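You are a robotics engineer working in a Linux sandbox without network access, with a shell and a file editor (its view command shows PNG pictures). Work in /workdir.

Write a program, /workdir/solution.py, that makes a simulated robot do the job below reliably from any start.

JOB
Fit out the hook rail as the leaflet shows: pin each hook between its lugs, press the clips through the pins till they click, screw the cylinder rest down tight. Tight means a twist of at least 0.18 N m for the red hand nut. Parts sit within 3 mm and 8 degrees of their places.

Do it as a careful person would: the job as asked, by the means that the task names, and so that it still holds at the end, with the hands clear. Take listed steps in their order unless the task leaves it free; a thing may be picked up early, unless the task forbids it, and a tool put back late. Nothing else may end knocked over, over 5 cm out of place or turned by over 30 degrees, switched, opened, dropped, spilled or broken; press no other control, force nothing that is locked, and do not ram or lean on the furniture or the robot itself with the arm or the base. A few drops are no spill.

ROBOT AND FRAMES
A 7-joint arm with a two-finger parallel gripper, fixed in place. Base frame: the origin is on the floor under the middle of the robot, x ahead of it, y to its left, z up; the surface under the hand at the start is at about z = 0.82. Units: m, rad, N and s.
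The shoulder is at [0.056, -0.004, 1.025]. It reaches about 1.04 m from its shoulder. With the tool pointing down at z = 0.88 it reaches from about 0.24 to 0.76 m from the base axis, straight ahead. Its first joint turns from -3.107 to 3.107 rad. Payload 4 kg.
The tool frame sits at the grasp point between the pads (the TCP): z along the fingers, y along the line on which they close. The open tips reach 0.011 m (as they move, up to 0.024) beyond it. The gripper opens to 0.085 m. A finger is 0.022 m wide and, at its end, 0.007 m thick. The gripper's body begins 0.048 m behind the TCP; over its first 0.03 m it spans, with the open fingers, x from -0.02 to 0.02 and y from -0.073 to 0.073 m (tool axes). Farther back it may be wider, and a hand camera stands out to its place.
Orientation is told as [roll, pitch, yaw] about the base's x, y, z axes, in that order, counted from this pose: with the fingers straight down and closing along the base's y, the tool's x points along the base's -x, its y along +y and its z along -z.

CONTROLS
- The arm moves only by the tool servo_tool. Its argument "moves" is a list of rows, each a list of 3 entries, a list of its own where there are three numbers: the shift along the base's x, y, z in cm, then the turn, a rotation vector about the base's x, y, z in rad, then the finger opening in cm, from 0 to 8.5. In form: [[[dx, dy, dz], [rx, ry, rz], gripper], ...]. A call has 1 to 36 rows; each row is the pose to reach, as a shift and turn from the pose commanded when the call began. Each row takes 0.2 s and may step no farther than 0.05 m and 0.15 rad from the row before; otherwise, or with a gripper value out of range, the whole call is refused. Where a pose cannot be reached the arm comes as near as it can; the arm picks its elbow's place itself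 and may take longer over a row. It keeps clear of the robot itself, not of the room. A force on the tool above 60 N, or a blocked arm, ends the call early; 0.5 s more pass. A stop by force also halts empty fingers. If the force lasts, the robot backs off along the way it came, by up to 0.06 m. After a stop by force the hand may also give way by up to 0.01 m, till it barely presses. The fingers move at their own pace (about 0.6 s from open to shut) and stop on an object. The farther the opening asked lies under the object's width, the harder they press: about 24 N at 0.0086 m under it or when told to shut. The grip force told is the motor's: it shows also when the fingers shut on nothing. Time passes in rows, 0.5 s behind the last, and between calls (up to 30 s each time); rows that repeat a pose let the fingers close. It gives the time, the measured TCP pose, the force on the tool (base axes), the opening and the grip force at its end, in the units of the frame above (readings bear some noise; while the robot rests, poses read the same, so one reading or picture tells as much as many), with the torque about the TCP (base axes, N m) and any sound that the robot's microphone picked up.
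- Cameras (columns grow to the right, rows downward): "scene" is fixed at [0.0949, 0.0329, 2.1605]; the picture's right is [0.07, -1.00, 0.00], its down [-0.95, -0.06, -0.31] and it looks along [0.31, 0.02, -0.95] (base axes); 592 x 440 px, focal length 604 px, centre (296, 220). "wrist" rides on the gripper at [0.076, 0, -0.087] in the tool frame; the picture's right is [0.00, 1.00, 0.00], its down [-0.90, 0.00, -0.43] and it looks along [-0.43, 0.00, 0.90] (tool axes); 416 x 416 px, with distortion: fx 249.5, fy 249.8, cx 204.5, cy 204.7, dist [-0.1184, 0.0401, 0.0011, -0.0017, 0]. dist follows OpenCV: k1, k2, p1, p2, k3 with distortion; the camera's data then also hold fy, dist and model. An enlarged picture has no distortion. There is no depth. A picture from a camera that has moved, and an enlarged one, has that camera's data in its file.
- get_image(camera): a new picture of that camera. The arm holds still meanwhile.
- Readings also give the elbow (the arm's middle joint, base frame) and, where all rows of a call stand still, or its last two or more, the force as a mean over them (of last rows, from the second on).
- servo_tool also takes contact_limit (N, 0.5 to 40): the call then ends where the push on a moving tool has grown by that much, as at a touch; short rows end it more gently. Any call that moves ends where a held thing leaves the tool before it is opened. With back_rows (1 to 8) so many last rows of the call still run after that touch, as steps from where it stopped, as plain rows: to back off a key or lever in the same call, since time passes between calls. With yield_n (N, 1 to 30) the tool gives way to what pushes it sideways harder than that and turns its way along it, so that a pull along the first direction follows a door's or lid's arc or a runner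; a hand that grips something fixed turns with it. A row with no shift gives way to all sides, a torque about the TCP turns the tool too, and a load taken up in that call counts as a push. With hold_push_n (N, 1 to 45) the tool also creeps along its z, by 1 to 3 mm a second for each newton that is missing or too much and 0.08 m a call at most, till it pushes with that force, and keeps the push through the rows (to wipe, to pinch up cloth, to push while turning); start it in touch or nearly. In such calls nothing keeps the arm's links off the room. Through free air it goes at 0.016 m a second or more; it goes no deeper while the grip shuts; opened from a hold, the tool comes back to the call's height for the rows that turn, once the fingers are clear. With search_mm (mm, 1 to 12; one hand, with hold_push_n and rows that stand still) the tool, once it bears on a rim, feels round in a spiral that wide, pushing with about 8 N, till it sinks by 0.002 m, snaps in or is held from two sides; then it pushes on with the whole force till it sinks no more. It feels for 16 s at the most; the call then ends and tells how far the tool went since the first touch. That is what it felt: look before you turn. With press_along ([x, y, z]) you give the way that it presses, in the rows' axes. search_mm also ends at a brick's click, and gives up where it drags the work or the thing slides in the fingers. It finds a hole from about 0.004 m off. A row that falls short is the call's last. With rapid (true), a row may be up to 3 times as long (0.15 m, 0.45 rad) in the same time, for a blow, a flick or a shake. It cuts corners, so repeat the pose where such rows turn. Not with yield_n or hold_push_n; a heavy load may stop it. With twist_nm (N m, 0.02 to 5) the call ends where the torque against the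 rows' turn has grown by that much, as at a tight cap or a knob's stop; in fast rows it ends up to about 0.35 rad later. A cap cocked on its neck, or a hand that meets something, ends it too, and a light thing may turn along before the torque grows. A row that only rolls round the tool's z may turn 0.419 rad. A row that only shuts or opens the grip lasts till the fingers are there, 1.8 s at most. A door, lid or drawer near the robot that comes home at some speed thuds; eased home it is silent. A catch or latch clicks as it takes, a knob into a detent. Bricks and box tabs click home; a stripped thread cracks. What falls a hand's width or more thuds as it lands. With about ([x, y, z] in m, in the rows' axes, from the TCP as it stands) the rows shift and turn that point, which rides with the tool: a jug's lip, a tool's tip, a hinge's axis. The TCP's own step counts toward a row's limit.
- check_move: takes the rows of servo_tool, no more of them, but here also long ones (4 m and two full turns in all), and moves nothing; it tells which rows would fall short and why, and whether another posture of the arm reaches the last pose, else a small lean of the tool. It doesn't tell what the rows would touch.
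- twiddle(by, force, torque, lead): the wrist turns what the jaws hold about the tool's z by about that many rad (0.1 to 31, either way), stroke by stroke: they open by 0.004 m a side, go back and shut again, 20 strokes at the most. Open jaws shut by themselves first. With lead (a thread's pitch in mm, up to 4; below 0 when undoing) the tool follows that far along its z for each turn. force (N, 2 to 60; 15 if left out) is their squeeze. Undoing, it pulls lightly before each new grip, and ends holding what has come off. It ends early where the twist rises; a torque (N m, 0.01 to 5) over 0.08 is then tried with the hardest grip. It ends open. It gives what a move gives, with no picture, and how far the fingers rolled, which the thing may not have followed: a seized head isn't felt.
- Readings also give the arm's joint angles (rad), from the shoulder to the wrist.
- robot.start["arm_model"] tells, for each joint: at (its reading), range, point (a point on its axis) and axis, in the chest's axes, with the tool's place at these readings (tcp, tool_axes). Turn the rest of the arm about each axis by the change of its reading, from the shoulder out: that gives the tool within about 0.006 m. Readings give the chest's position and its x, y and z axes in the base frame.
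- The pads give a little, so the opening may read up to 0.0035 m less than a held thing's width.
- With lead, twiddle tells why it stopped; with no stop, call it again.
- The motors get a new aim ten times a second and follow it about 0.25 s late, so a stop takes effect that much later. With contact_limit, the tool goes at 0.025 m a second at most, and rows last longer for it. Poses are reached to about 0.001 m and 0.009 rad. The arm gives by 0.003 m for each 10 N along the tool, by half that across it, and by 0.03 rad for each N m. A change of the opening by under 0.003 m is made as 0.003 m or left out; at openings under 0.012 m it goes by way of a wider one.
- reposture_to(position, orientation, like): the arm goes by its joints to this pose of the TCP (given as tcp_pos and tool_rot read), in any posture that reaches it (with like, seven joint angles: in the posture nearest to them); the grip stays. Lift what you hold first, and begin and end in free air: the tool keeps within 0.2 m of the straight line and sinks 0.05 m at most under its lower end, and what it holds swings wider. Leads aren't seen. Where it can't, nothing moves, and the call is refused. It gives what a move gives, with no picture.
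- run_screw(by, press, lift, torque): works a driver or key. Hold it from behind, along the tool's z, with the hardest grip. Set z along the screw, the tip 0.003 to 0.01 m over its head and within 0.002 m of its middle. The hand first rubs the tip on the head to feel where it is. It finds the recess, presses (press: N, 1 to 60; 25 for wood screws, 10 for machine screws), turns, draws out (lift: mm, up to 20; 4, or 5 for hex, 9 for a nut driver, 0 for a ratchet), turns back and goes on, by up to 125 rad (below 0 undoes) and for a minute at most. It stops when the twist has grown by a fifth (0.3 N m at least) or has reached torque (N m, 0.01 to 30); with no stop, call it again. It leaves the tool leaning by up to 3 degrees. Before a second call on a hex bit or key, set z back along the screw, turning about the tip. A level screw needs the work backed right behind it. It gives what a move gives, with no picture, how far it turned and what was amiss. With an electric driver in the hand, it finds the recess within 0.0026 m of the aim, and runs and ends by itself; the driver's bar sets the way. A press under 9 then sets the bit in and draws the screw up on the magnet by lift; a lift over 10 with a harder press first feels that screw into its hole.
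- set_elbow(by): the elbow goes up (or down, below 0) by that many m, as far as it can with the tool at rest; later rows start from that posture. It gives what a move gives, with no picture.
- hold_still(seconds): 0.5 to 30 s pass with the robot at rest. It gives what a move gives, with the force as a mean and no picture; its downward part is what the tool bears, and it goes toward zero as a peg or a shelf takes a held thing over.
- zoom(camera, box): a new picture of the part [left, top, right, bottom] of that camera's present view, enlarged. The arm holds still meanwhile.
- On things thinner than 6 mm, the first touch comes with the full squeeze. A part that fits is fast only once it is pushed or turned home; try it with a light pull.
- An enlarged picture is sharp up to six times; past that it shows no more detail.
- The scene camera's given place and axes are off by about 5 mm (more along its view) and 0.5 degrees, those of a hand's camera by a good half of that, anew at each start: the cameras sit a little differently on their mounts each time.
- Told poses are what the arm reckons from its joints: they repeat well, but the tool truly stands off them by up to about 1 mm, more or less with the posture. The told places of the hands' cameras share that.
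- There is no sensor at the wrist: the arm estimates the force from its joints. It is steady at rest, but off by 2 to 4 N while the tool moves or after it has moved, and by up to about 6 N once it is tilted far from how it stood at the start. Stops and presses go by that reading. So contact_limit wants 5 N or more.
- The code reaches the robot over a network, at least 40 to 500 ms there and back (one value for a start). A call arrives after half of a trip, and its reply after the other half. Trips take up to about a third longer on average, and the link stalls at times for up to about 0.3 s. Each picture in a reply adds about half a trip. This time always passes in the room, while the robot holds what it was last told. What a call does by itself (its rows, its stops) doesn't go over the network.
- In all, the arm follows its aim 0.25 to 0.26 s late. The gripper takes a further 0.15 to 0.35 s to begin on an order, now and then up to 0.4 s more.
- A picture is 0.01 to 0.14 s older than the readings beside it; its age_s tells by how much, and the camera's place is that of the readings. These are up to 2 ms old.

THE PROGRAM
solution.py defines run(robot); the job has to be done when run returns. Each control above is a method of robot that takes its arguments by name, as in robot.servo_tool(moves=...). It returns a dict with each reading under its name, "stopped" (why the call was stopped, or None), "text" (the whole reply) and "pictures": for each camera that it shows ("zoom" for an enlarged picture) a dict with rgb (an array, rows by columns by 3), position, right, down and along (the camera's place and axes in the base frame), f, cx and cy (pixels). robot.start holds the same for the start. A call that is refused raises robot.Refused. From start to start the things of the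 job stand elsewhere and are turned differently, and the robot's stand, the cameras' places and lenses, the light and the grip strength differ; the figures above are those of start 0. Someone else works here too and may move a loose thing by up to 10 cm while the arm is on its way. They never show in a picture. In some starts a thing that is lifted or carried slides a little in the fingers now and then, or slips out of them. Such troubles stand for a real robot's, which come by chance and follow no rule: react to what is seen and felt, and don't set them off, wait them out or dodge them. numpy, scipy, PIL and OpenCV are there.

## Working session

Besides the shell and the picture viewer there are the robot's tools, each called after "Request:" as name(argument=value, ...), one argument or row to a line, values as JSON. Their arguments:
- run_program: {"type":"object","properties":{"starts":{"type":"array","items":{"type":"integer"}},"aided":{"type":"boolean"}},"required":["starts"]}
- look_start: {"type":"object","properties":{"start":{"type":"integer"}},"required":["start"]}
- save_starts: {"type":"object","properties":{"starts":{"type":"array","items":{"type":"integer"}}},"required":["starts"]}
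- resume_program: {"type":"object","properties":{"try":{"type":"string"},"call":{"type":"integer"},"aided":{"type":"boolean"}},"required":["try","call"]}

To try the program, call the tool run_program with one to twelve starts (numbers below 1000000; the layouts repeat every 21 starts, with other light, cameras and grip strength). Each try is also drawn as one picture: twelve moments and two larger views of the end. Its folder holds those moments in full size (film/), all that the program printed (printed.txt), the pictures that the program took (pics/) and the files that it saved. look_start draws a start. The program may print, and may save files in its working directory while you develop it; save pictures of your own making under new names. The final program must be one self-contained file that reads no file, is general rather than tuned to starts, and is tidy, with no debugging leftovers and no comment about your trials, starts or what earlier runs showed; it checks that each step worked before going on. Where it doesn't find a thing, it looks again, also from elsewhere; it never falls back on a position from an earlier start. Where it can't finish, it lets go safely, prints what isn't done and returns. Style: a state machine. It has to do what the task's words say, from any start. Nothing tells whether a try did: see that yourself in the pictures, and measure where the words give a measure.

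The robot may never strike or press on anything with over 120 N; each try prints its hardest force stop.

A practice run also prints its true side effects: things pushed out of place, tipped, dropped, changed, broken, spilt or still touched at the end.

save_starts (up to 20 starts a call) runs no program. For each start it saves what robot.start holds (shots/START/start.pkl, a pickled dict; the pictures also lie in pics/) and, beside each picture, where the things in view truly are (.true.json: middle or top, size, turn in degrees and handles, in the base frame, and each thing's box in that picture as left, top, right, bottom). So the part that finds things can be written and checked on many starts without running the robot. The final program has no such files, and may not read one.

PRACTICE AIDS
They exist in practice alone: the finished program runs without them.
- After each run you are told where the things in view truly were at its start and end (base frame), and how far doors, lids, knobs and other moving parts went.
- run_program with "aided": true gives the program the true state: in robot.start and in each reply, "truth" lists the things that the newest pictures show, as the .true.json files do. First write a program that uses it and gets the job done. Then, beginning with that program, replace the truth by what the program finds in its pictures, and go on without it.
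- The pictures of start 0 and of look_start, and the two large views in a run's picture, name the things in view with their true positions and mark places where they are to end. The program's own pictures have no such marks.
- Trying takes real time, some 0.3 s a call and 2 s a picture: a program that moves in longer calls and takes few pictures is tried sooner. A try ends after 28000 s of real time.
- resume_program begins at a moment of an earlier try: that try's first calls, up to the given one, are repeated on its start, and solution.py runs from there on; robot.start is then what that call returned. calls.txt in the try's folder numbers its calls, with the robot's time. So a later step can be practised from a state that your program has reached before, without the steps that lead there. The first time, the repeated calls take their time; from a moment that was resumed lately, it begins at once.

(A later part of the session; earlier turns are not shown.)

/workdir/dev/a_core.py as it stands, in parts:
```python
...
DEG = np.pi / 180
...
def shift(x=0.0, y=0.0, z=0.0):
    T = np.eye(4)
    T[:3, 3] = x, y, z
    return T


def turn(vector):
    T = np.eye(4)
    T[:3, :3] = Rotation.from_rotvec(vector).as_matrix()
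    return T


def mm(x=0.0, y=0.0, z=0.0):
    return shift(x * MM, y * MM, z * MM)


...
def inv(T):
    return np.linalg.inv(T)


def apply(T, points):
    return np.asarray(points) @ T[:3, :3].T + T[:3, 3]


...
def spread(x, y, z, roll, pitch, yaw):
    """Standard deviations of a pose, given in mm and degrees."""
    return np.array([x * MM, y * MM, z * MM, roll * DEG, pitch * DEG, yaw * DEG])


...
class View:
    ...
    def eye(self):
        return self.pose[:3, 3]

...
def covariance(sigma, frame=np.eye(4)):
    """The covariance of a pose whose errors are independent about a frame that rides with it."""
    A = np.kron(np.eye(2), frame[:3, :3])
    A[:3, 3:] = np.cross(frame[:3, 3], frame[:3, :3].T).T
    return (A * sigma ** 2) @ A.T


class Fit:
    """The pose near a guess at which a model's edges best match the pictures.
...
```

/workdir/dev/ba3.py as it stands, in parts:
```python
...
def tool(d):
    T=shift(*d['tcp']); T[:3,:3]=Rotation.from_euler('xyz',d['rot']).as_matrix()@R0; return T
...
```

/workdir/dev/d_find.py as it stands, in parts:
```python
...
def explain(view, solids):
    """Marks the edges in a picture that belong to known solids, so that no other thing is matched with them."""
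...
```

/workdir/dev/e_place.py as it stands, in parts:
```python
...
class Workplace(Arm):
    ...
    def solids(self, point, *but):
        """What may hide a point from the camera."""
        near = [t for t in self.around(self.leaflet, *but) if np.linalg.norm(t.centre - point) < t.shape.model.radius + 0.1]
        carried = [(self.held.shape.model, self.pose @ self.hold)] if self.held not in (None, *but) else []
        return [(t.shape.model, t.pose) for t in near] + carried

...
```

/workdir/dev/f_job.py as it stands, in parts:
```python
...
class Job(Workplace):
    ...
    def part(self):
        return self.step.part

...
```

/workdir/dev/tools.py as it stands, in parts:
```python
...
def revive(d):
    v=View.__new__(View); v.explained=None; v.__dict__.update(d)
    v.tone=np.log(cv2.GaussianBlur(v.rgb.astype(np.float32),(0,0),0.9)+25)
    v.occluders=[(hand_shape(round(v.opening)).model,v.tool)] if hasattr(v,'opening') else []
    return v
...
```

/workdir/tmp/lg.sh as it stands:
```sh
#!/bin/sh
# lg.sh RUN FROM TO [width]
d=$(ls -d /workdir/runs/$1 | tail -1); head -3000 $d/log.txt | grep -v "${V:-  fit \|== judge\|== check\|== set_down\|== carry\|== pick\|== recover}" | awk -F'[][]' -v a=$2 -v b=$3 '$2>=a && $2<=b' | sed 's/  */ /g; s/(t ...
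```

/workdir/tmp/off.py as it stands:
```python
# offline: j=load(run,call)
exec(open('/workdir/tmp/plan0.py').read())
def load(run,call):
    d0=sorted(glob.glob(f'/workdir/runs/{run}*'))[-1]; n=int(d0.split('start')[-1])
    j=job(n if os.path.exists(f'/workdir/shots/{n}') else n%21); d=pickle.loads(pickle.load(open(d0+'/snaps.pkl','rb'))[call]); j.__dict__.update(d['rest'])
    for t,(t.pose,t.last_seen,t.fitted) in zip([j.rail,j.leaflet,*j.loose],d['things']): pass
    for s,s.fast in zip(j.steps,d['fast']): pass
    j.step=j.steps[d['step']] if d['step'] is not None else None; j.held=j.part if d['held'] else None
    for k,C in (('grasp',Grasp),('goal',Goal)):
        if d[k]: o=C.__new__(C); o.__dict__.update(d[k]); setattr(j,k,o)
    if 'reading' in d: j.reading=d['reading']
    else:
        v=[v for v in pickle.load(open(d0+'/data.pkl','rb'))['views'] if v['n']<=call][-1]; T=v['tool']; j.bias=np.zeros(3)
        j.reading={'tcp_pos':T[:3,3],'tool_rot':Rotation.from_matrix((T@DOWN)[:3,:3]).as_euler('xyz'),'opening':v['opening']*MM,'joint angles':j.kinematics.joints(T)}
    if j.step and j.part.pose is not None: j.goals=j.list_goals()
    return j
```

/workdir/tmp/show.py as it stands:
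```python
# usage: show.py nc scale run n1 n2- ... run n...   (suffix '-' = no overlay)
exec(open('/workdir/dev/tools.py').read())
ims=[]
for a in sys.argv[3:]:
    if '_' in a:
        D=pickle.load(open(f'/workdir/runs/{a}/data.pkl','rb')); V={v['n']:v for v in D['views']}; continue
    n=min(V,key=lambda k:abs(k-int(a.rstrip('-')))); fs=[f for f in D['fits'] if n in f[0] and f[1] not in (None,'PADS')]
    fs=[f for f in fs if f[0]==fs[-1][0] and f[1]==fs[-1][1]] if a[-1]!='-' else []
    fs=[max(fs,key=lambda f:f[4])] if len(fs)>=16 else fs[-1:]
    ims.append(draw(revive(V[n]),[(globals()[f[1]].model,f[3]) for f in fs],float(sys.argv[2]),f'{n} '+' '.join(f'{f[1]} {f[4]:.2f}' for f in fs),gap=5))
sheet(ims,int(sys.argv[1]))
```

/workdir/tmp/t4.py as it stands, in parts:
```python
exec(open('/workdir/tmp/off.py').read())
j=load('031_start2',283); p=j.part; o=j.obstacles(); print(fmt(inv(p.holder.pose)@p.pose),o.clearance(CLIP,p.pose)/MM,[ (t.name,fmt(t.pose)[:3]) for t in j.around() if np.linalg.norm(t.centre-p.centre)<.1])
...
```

```bash
cd /workdir; V="  fit [A-Z]\|== judge\|== check\|== recover" tmp/lg.sh 040_start7 188 260 150 | head -40;  V="  fit [A-Z]\|== judge\|== check\|== recover" tmp/lg.sh 040_start11 200 480 150 | grep -v "^\[[0-9]*\] {} " | head -90; python3 tmp/show.py 4 0.8 040_start7 60 63 65 102 104 126 130 134 197 198 199 200
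```

```text
[188] seat miss [526.68 290.73 826.32 -0.14 2.11 6.16] fitted False
[188] == pick left pin t 378
[188] grasp [[19, 0, 0], 10.0, 3.6, 180, 0, -15, -7.8, 3.2] gap 17 slant 17 1.4 s
[197] == carry left pin t 398
[198] hold change [-0.81 0.22 -0.38 -1.02 0.04 -0.4 ] w 9.9 grip 34.9 q 0.59
[198] goal cost 10
[202] !! TROUBLE the left pin was not made out in the fingers
[202] == carry left pin t 404
[203] !! TROUBLE the left pin was not made out in the fingers
[203] == carry left pin t 404
[204] !! TROUBLE the left pin was not made out in the fingers
[204] == carry left pin t 404
[205] !! TROUBLE the left pin was not made out in the fingers
[205] == carry left pin t 404
[206] !! TROUBLE the left pin was not made out in the fingers
[206] == put_aside left pin t 404
[208] {'cl': 6} stop: row 17: touch {} F [ 3.1 -1.7 1.1] w 9.9
[210] == look_back left pin t 416
[217] == find left pin t 430
[229] discern left pin [222, 226, 229] [471. 127. 828.] q [0.61, 0.61, 0.6, 0.6] [453.73 126.69 825.36 -5.5 2.39 -0.75] 4.9 s
[234] seat miss [453.88 126.66 825.5 -0.64 2.1 -0.57] fitted False
[234] == pick left pin t 473
[234] grasp [[-4.9, 0.0, 0.0], 22.0, 1.0, 0, 0, -3, 10, 4.5] gap 34 slant 1 0.1 s
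[244] == carry left pin t 493
[245] hold change [-0.94 -0.27 0.41 -0.62 -0.3 -0.7 ] w 21.6 grip 34.5 q 0.66
[249] hold change [ 0.4 0.22 -0.65 0.17 0.25 0.27] w 21.6 grip 35.0 q 0.74
[249] == set_down left pin t 500
[255] {'cl': 10} F [-3.3 4.6 1.2] w 21.6
[256] {'cl': 10} F [-6.55 9.94 -0.01] w 21.6
[256] part vs goal [ 0.16 -0. 0.08 0.11 0.61 0.3 ]
[202] {'cl': 5} stop: row 26: touch {} F [-0.7 -2.1 0. ] w 11.8
[202] part vs goal [-0.28 0.68 -0.07 0.3 0.1 -0.14]
[210] seat miss [-0.41 0.73 -0.03 -0.25 -0.14 -0.8 ] fitted True
[210] == find right pin t 450
[235] discern right pin [228, 232, 235] [380. 193. 845.] q [0.14, 0.08, 0.07, 0.06] None 4.8 s
[269] discern right pin [254, 261, 269] [210. 698. 845.] q [0.24, 0.23, 0.21, 0.2] None 3.5 s
[281] seat miss [476.37 241.93 824.36 -69.16 2.43 56.63] fitted False
[281] == pick right pin t 619
[281] == drag right pin t 619
[286] {'cl': 8} stop: row 15: touch {} F [-0.1 -0.3 -0.3] w 0.0
[286] !! TROUBLE the right pin was not felt where it should be
[287] == find right pin t 639
[297] seat miss [476.01 242.28 824.27 -65.77 2.21 56.81] fitted False
[297] == pick right pin t 661
[297] == drag right pin t 661
[302] {'cl': 8} stop: row 15: touch {} F [-0.2 0. -1.1] w 0.0
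[302] !! TROUBLE the right pin was not felt where it should be
[303] == find right pin t 681
[316] discern right pin [311, 313, 316] [484. 257. 824.] q [0.71, 0.7, 0.7, 0.68] [476.51 242.73 834.11 -1.91 2.71 55.93] 3.6 s
[324] seat miss [476.31 242.64 833.7 -0.31 2.04 55.93] fitted False
[324] == pick right pin t 733
[324] grasp [[-4.9, 0.0, 0.0], 22.0, 1.0, 0, 0, -3, 10, 4.5] gap 34 slant 1 0.1 s
[332] == carry right pin t 752
[333] hold change [-0.81 -0.44 0.49 -0.76 -0.48 -0.83] w 21.8 grip 41.6 q 0.69
[337] hold change [ 0.06 -0.07 0.06 1.25 -0.25 -0.01] w 21.8 grip 42.2 q 0.79
[337] == set_down right pin t 760
[341] {'cl': 10} F [ 1. -5.3 -0.9] w 21.8
[342] {'cl': 10} F [ 7.67 -9.83 -1.61] w 21.8
[342] part vs goal [ 0.35 -0.03 0.33 0.11 0.3 -0.38]
[351] seat miss [ -0.74 -0.23 -0.13 -43.05 -0.15 0.17] fitted False
[351] == pick right pin t 791
[351] grasp [[-4.9, 0.0, 0.0], 22.0, 2.0, 0, 30, -3, 8, 2] gap 34 slant 13 0.8 s
[359] == carry right pin t 811
[360] hold change [-0.13 -0.27 0.29 0.13 0.35 -0.34] w 21.8 grip 41.8 q 0.63
[360] goal cost 30
[366] !! TROUBLE the right pin was not made out in the fingers
[366] == carry right pin t 822
[367] !! TROUBLE the right pin was not made out in the fingers
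[367] == carry right pin t 822
[368] !! TROUBLE the right pin was not made out in the fingers
[368] == carry right pin t 822
[369] !! TROUBLE the right pin was not made out in the fingers
[369] == carry right pin t 822
[370] !! TROUBLE the right pin was not made out in the fingers
[370] == put_aside right pin t 822
[372] {'cl': 6} stop: row 17: touch {} F [-0.8 -1. 0.8] w 21.8
[374] == look_back right pin t 835
[381] == find right pin t 851
[400] discern right pin [387, 392, 400] [ 30. 519. 828.] q [0.64, 0.64, 0.64, 0.64] [ 43.11 508.26 826.08 -7.29 2.26 134.92] 3.6 s
[406] seat miss [ 42.77 508.13 825.54 -0.91 2.23 134.73] fitted False
[406] == pick right pin t 914
[406] grasp [[-4.9, 0.0, 0.0], 22.0, 1.0, 0, 0, -3, 10, 4.5] gap 34 slant 1 0.1 s
[415] == carry right pin t 935
[416] hold change [-0.7 -0.67 0.4 0.48 -0.75 -0.76] w 21.8 grip 41.5 q 0.66
[422] hold change [ 0.16 -0.05 -0.23 -0.03 0.03 -0.02] w 21.8 grip 41.6 q 0.8
[422] == set_down right pin t 945
[427] {'cl': 10} F [ 4.07 -7.43 -1.77] w 21.5
[427] part vs goal [ 0.79 0.24 -0.29 0.25 0.22 0.07]
[436] seat miss [ -0.38 0.46 -0.74 -44.91 -0.11 0.13] fitted False
[436] == pick right pin t 975
[436] grasp [[-4.9, 0.0, 0.0], 22.0, 2.2, 0, 30, 0, 10, 2] gap 34 slant 15 1.2 s
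[447] == carry right pin t 1001
[448] hold change [-0.23 0.19 0.05 -0.49 -0.16 -0.31] w 21.8 grip 42.0 q 0.67
[448] goal cost 30
[454] hold change [-0.01 -0.01 0.19 0.75 0.3 -0.01] w 21.8 grip 42.2 q 0.64
[454] goal cost 30
[454] == set_down right pin t 1012
[461] part vs goal [ 0.03 2.71 -2.65 0.22 -0.17 -0.07]
[469] seat miss [ 60.42 507.95 826.12 1. 2.31 -135.57] fitted False
[469] == pick right pin t 1041
[469] grasp [[-4.9, 0.0, 0.0], 22.0, 1.0, 0, 0, -3, 10, 4.5] gap 34 slant 1 0.1 s
[477] == carry right pin t 1060
[478] hold change [-2.16 -0.82 2.18 -0.56 -1.16 -1.05] w 21.8 grip 41.9 q 0.69
```

View /workdir/tmp/a.png

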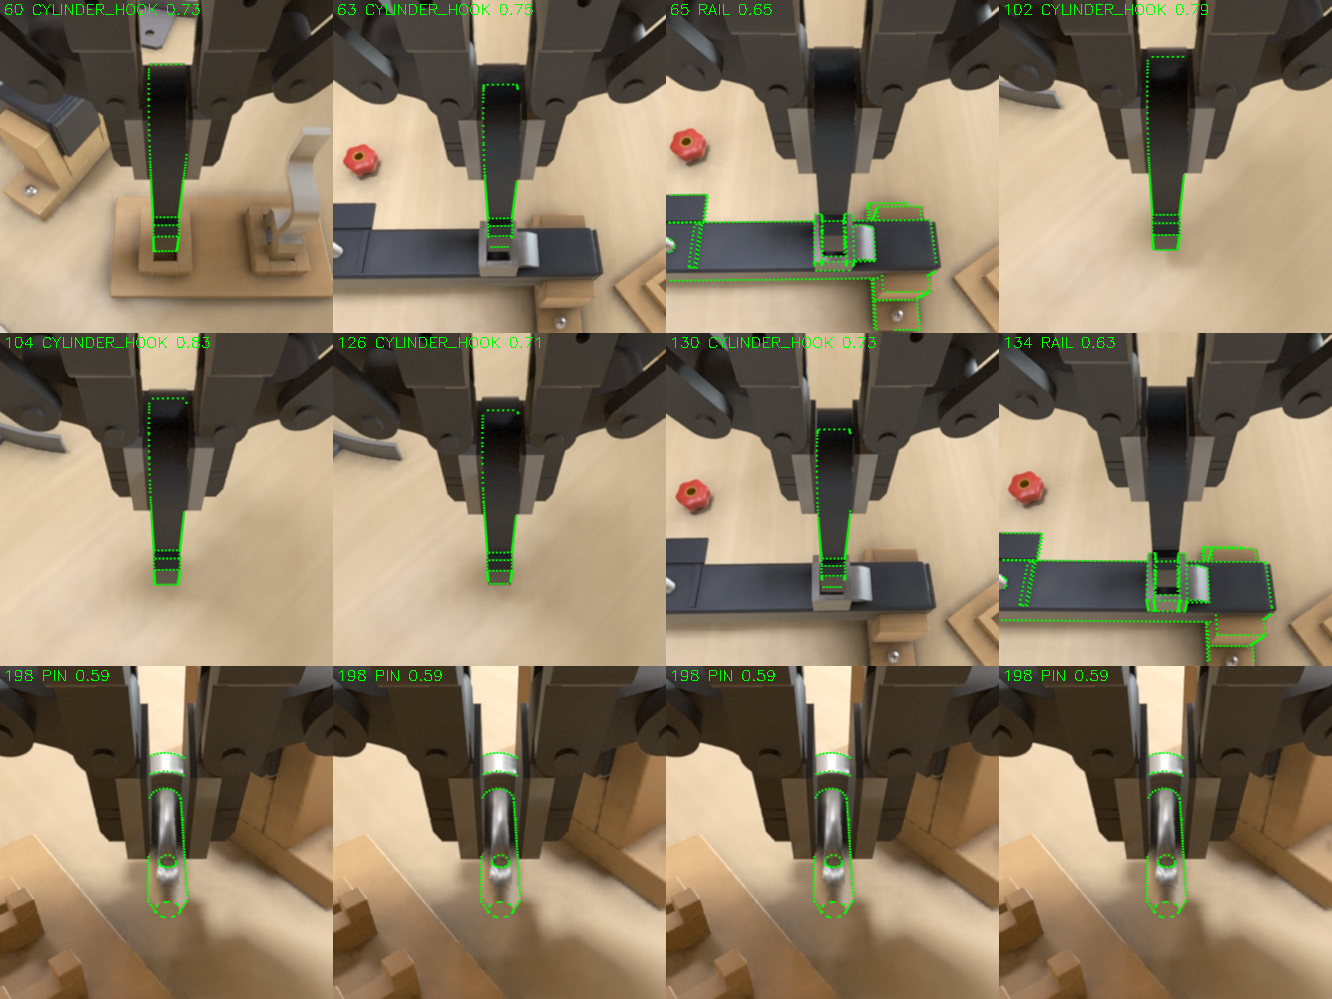

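```bash
cd /workdir; cat > tmp/hs.py <<'E'
exec(open('/workdir/dev/tools.py').read())
import glob,itertools
for r in sorted(glob.glob('runs/03[1349]_*')+glob.glob('runs/04*')+glob.glob('runs/02[789]*')+glob.glob('runs/030*')):
    try: D=pickle.load(open(r+'/data.pkl','rb'))
    except Exception: continue
    V={v['n']:v for v in D['views']}; out=[]
    for (vs,name),fs in itertools.groupby(D['fits'],key=lambda f:(tuple(f[0]),f[1])):
        fs=list(fs)
        if len(vs)!=1 or len(fs) not in (16,76) or V[vs[0]]['opening']>50: continue
        b=max(fs[1:],key=lambda f:f[4]); m=globals()[name].model
        d=np.linalg.norm(apply(b[3],m.points)-apply(fs[0][3],m.points),axis=1).mean()*1000
        if (b[4]>fs[0][4]+0.02 and d>2) or fs[0][4]<.55: out.append(f'{vs[0]} {name[:4]} {fs[0][4]:.2f}>{b[4]:.2f} {d:.0f}')
    print(r[5:],' | '.join(out))
E
python3 tmp/hs.py; python3 tmp/show.py 4 0.8 040_start11 348 351 433 436 366 366- 278 281
```

```text
027_start1 231 PIN 0.58>0.62 6 | 235 PIN 0.57>0.61 2 | 350 REST 0.59>0.84 5
027_start2 125 CLIP 0.53>0.51 3
027_start3 54 CYLI 0.64>0.90 14
027_start4 
027_start8 49 CYLI 0.81>0.84 3 | 99 PIN 0.45>0.58 4 | 230 PIN 0.51>0.62 3 | 324 PIN 0.67>0.72 2
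028_start3 
029_start3 
030_start0 49 CYLI 0.69>0.88 17 | 147 CLIP 0.42>0.69 12
030_start10 159 HOSE 0.57>0.88 16
030_start7 43 CYLI 0.70>0.75 4
030_start9 
031_start1 508 CLIP 0.52>0.76 4
031_start2 62 CYLI 0.75>0.78 5 | 256 CLIP 0.74>0.77 14
031_start3 189 CLIP 0.73>0.85 5 | 196 CLIP 0.89>0.96 4 | 222 CLIP 0.66>0.93 23 | 226 CLIP 0.57>0.91 21 | 272 CLIP 0.75>0.89 19 | 318 CLIP 0.85>0.93 7 | 326 CLIP 0.70>0.76 7 | 330 CLIP 0.75>0.95 5 | 332 CLIP 0.87>0.94 4 | 333 CLIP 0.93>0.96 24 | 335 CLIP 0.89>0.92 11 | 381 CLIP 0.69>0.93 21 | 389 CLIP 0.73>0.86 4 | 394 CLIP 0.66>0.88 20 | 396 CLIP 0.84>0.95 8 | 397 CLIP 0.88>0.95 5
031_start5 
033_start8 
034_start3 
039_start2 
039_start3 
039_start6 
039_start8 103 PIN 0.57>0.62 2 | 159 PIN 0.57>0.61 2
040_start10 234 PIN 0.54>0.54 0
040_start11 140 CLIP 0.67>0.69 2 | 366 PIN 0.51>0.54 2 | 367 PIN 0.50>0.53 2 | 368 PIN 0.51>0.54 2 | 369 PIN 0.50>0.53 2 | 370 PIN 0.51>0.53 2
040_start12 
040_start13 59 CYLI 0.72>0.75 7 | 62 CYLI 0.69>0.79 5 | 564 NUT 0.21>0.82 5
040_start7 63 CYLI 0.68>0.75 12 | 102 CYLI 0.68>0.79 5 | 126 CYLI 0.68>0.71 8 | 130 CYLI 0.61>0.73 17 | 132 CYLI 0.73>0.78 4 | 202 PIN 0.50>0.50 0 | 203 PIN 0.50>0.51 1 | 204 PIN 0.50>0.51 0 | 205 PIN 0.50>0.50 0 | 206 PIN 0.50>0.50 0
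040_start9 64 CYLI 0.68>0.83 4 | 163 CLIP 0.53>0.71 2 | 203 HOSE 0.53>0.84 13 | 208 HOSE 0.74>0.85 2 | 529 CLIP 0.10>0.12 2 | 614 CLIP 0.53>0.62 7 | 618 CLIP 0.59>0.69 3 | 856 CLIP 0.52>0.67 1
```

View /workdir/tmp/a.png

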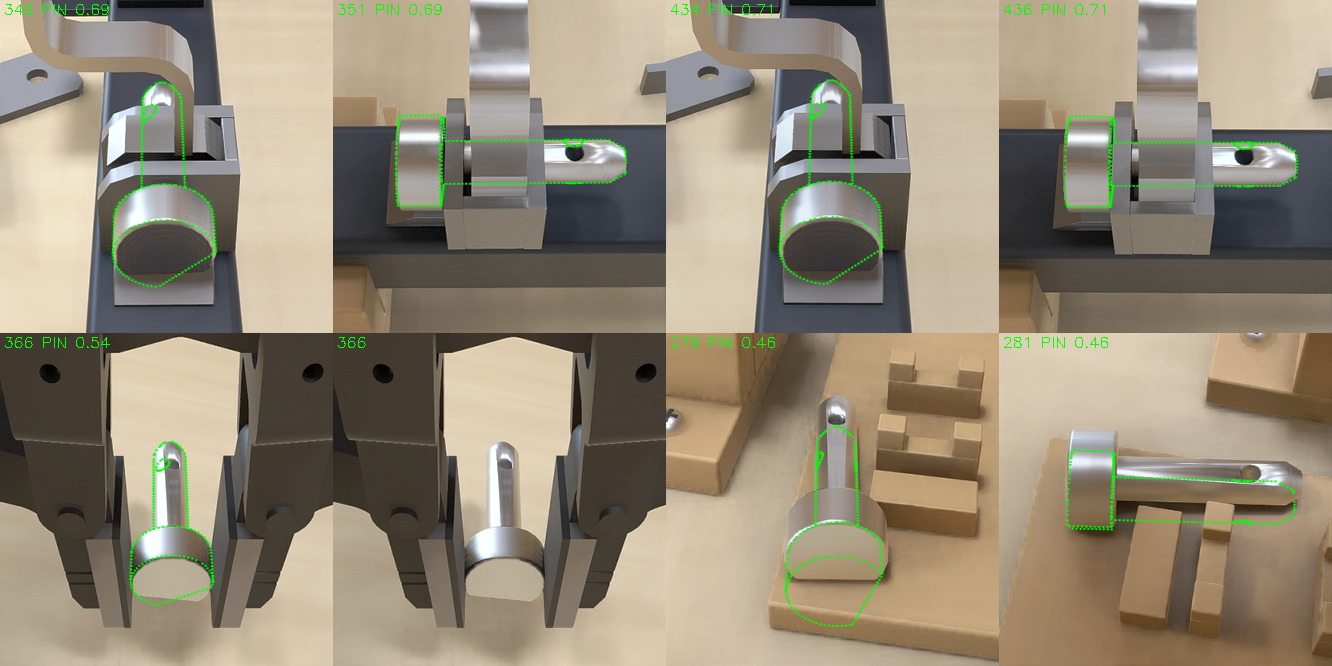

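```bash
cd /workdir; cat dev/tools.py | head -30; cat tmp/plan0.py; cat > tmp/hs2.py <<'E'
exec(open('/workdir/tmp/off.py').read())
import itertools
def case(run,n):
    r=sorted(glob.glob(f'/workdir/runs/{run}'))[-1]; D=pickle.load(open(r+'/data.pkl','rb')); S=pickle.load(open(r+'/snaps.pkl','rb'))
    j=load(run,max(k for k in S if k<n)); j.held=j.part
    V={v['n']:v for v in D['views']}; fs=[f for f in D['fits'] if f[0]==[n]]; out=[]
    for ex in (0,1):
        v=revive(V[n]); model=j.part.shape.model; hold=inv(v.tool)@fs[0][2]
        others=j.solids(v.tool[:3,3],j.part)
        if ex: explain(v,others)
        pads=shift(*apply(hold,j.grasp.point)); down = pads @ turn(Y * np.arctan2(-v.tool[2, 0], -v.tool[2, 2]))
        rolls = (0, -14, 14, -28, 28) if j.part in j.clips else (0,)
        moves = [(np.eye(4), spread(0.7, 0.7, 0.7, 2, 2, 1.5))]+[(mm(z=way) @ turn(Y * swing * DEG) @ turn(X * roll * DEG), spread(1.2, 0.7, 3, 4, 7, 2)) for way, swing, roll in product((1, 6, 11, 16, 21), (0, -18, 18), rolls)]
        holds = [(down @ move @ inv(down) @ hold, sigma) for move, sigma in moves]
        fits = [Fit([v], model, v.tool @ h, covariance(sigma, inv(h) @ down), others, 60) for h, sigma in holds]
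        b=max(fits[1:],key=lambda f:f.quality*(f.count>40)); d=np.linalg.norm(apply(b.pose,model.points)-apply(fits[0].pose,model.points),axis=1).mean()*1000
        out.append(f'{fits[0].quality:.2f}>{b.quality:.2f} {d:.0f}')
    print(run,n,j.part.name,out)
for run,ns in (('040_start7',(60,63,102,126,130)),('040_start13',(59,62,564)),('040_start9',(64,163,203,208)),('031_start2',(62,)),('030_start0',(49,147)),('030_start10',(159,)),('031_start1',(508,))):
    for n in ns:
        try: case(run,n)
        except Exception as e: print(run,n,repr(e))
E
python3 tmp/hs2.py
```

```text
import pickle,glob,json,os,sys,time,warnings
warnings.filterwarnings("ignore",message="Gimbal")
for f in ('a_core','b_models','c_arm','d_find','e_place','f_job'):
    if os.path.exists(f'/workdir/dev/{f}.py'): exec(compile(open(f'/workdir/dev/{f}.py').read(),f,'exec'))
np.set_printoptions(precision=2,suppress=True,linewidth=170)
U=spread(1,1,1,1,1,1)
def revive(d):
    v=View.__new__(View); v.explained=None; v.__dict__.update(d)
    v.tone=np.log(cv2.GaussianBlur(v.rgb.astype(np.float32),(0,0),0.9)+25)
    v.occluders=[(hand_shape(round(v.opening)).model,v.tool)] if hasattr(v,'opening') else []
    return v
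def draw(view,objs,sc=1.3,label='',flip=True,gamma=0.75,gap=3.0):
    im=cv2.resize((255*(view.rgb/255.)**gamma).astype(np.uint8),None,fx=sc,fy=sc,interpolation=cv2.INTER_CUBIC)
    cols=[(0,255,0),(255,0,255),(0,255,255),(255,0,0),(0,0,255),(255,255,0)]
    for k,(m,T) in enumerate(objs):
        o=Outline(view,m,T,[x for j,x in enumerate(objs) if j!=k],gap=gap)
        for p in (o.pixels+.5)*sc-.5: cv2.circle(im,tuple(int(round(x*16)) for x in p),int(8*max(sc*.7,1)),cols[k%6],-1,cv2.LINE_AA,4)
    if flip: im=np.ascontiguousarray(im[::-1,::-1])
    cv2.putText(im,label,(3,14),0,0.5,(0,255,0),1)
    return im
def sheet(ims,nc,name='/workdir/tmp/a.png'):
    ims=list(ims)
    while len(ims)%nc: ims.append(ims[0]*0)
    cv2.imwrite(name,np.vstack([np.hstack(ims[i:i+nc]) for i in range(0,len(ims),nc)])[...,::-1])
def fmt(T): return np.r_[T[:3,3]*1000,Rotation.from_matrix(T[:3,:3]).as_euler('xyz',degrees=True)]
exec(open('/workdir/dev/tools.py').read())
class R: pass
def job(n):
    r=R(); r.start=pickle.load(open(f'/workdir/shots/{n}/start.pkl','rb')); return Job(r)
def P(x,y,z,a,b,c):
    T=mm(x,y,z); T[:3,:3]=Rotation.from_euler('xyz',(a,b,c),degrees=True).as_matrix(); return T
_gi=Grasp.__init__
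def _g(self,*a,**k): _gi(self,*a,**k); self.args=[np.round(x,1).tolist() for x in a]+list(k.items())
Grasp.__init__=_g
040_start7 60 cylinder hook ['0.71>0.73 1', '0.50>0.55 12']
040_start7 63 cylinder hook ['0.68>0.75 12', '0.58>0.68 12']
040_start7 102 cylinder hook ['0.68>0.79 5', '0.68>0.79 5']
040_start7 126 cylinder hook ['0.68>0.71 8', '0.68>0.71 8']
040_start7 130 cylinder hook ['0.61>0.73 17', '0.54>0.65 17']
040_start13 59 cylinder hook ['0.72>0.75 7', '0.49>0.57 5']
040_start13 62 cylinder hook ['0.69>0.79 5', '0.50>0.66 13']
040_start13 564 hand nut ['0.21>0.82 5', '0.19>0.73 5']
040_start9 64 cylinder hook ['0.68>0.83 4', '0.57>0.70 4']
040_start9 163 left clip ['0.53>0.71 2', '0.40>0.58 2']
040_start9 203 hose hook ['0.53>0.84 13', '0.39>0.62 13']
040_start9 208 hose hook ['0.74>0.85 2', '0.56>0.69 3']
031_start2 62 cylinder hook ['0.75>0.78 5', '0.58>0.67 14']
030_start0 49 cylinder hook ['0.69>0.88 17', '0.56>0.72 15']
030_start0 147 left clip ['0.42>0.69 12', '0.35>0.63 10']
030_start10 159 hose hook ['0.57>0.88 16', '0.48>0.67 16']
031_start1 508 right clip ['0.52>0.76 4', '0.44>0.52 8']
```

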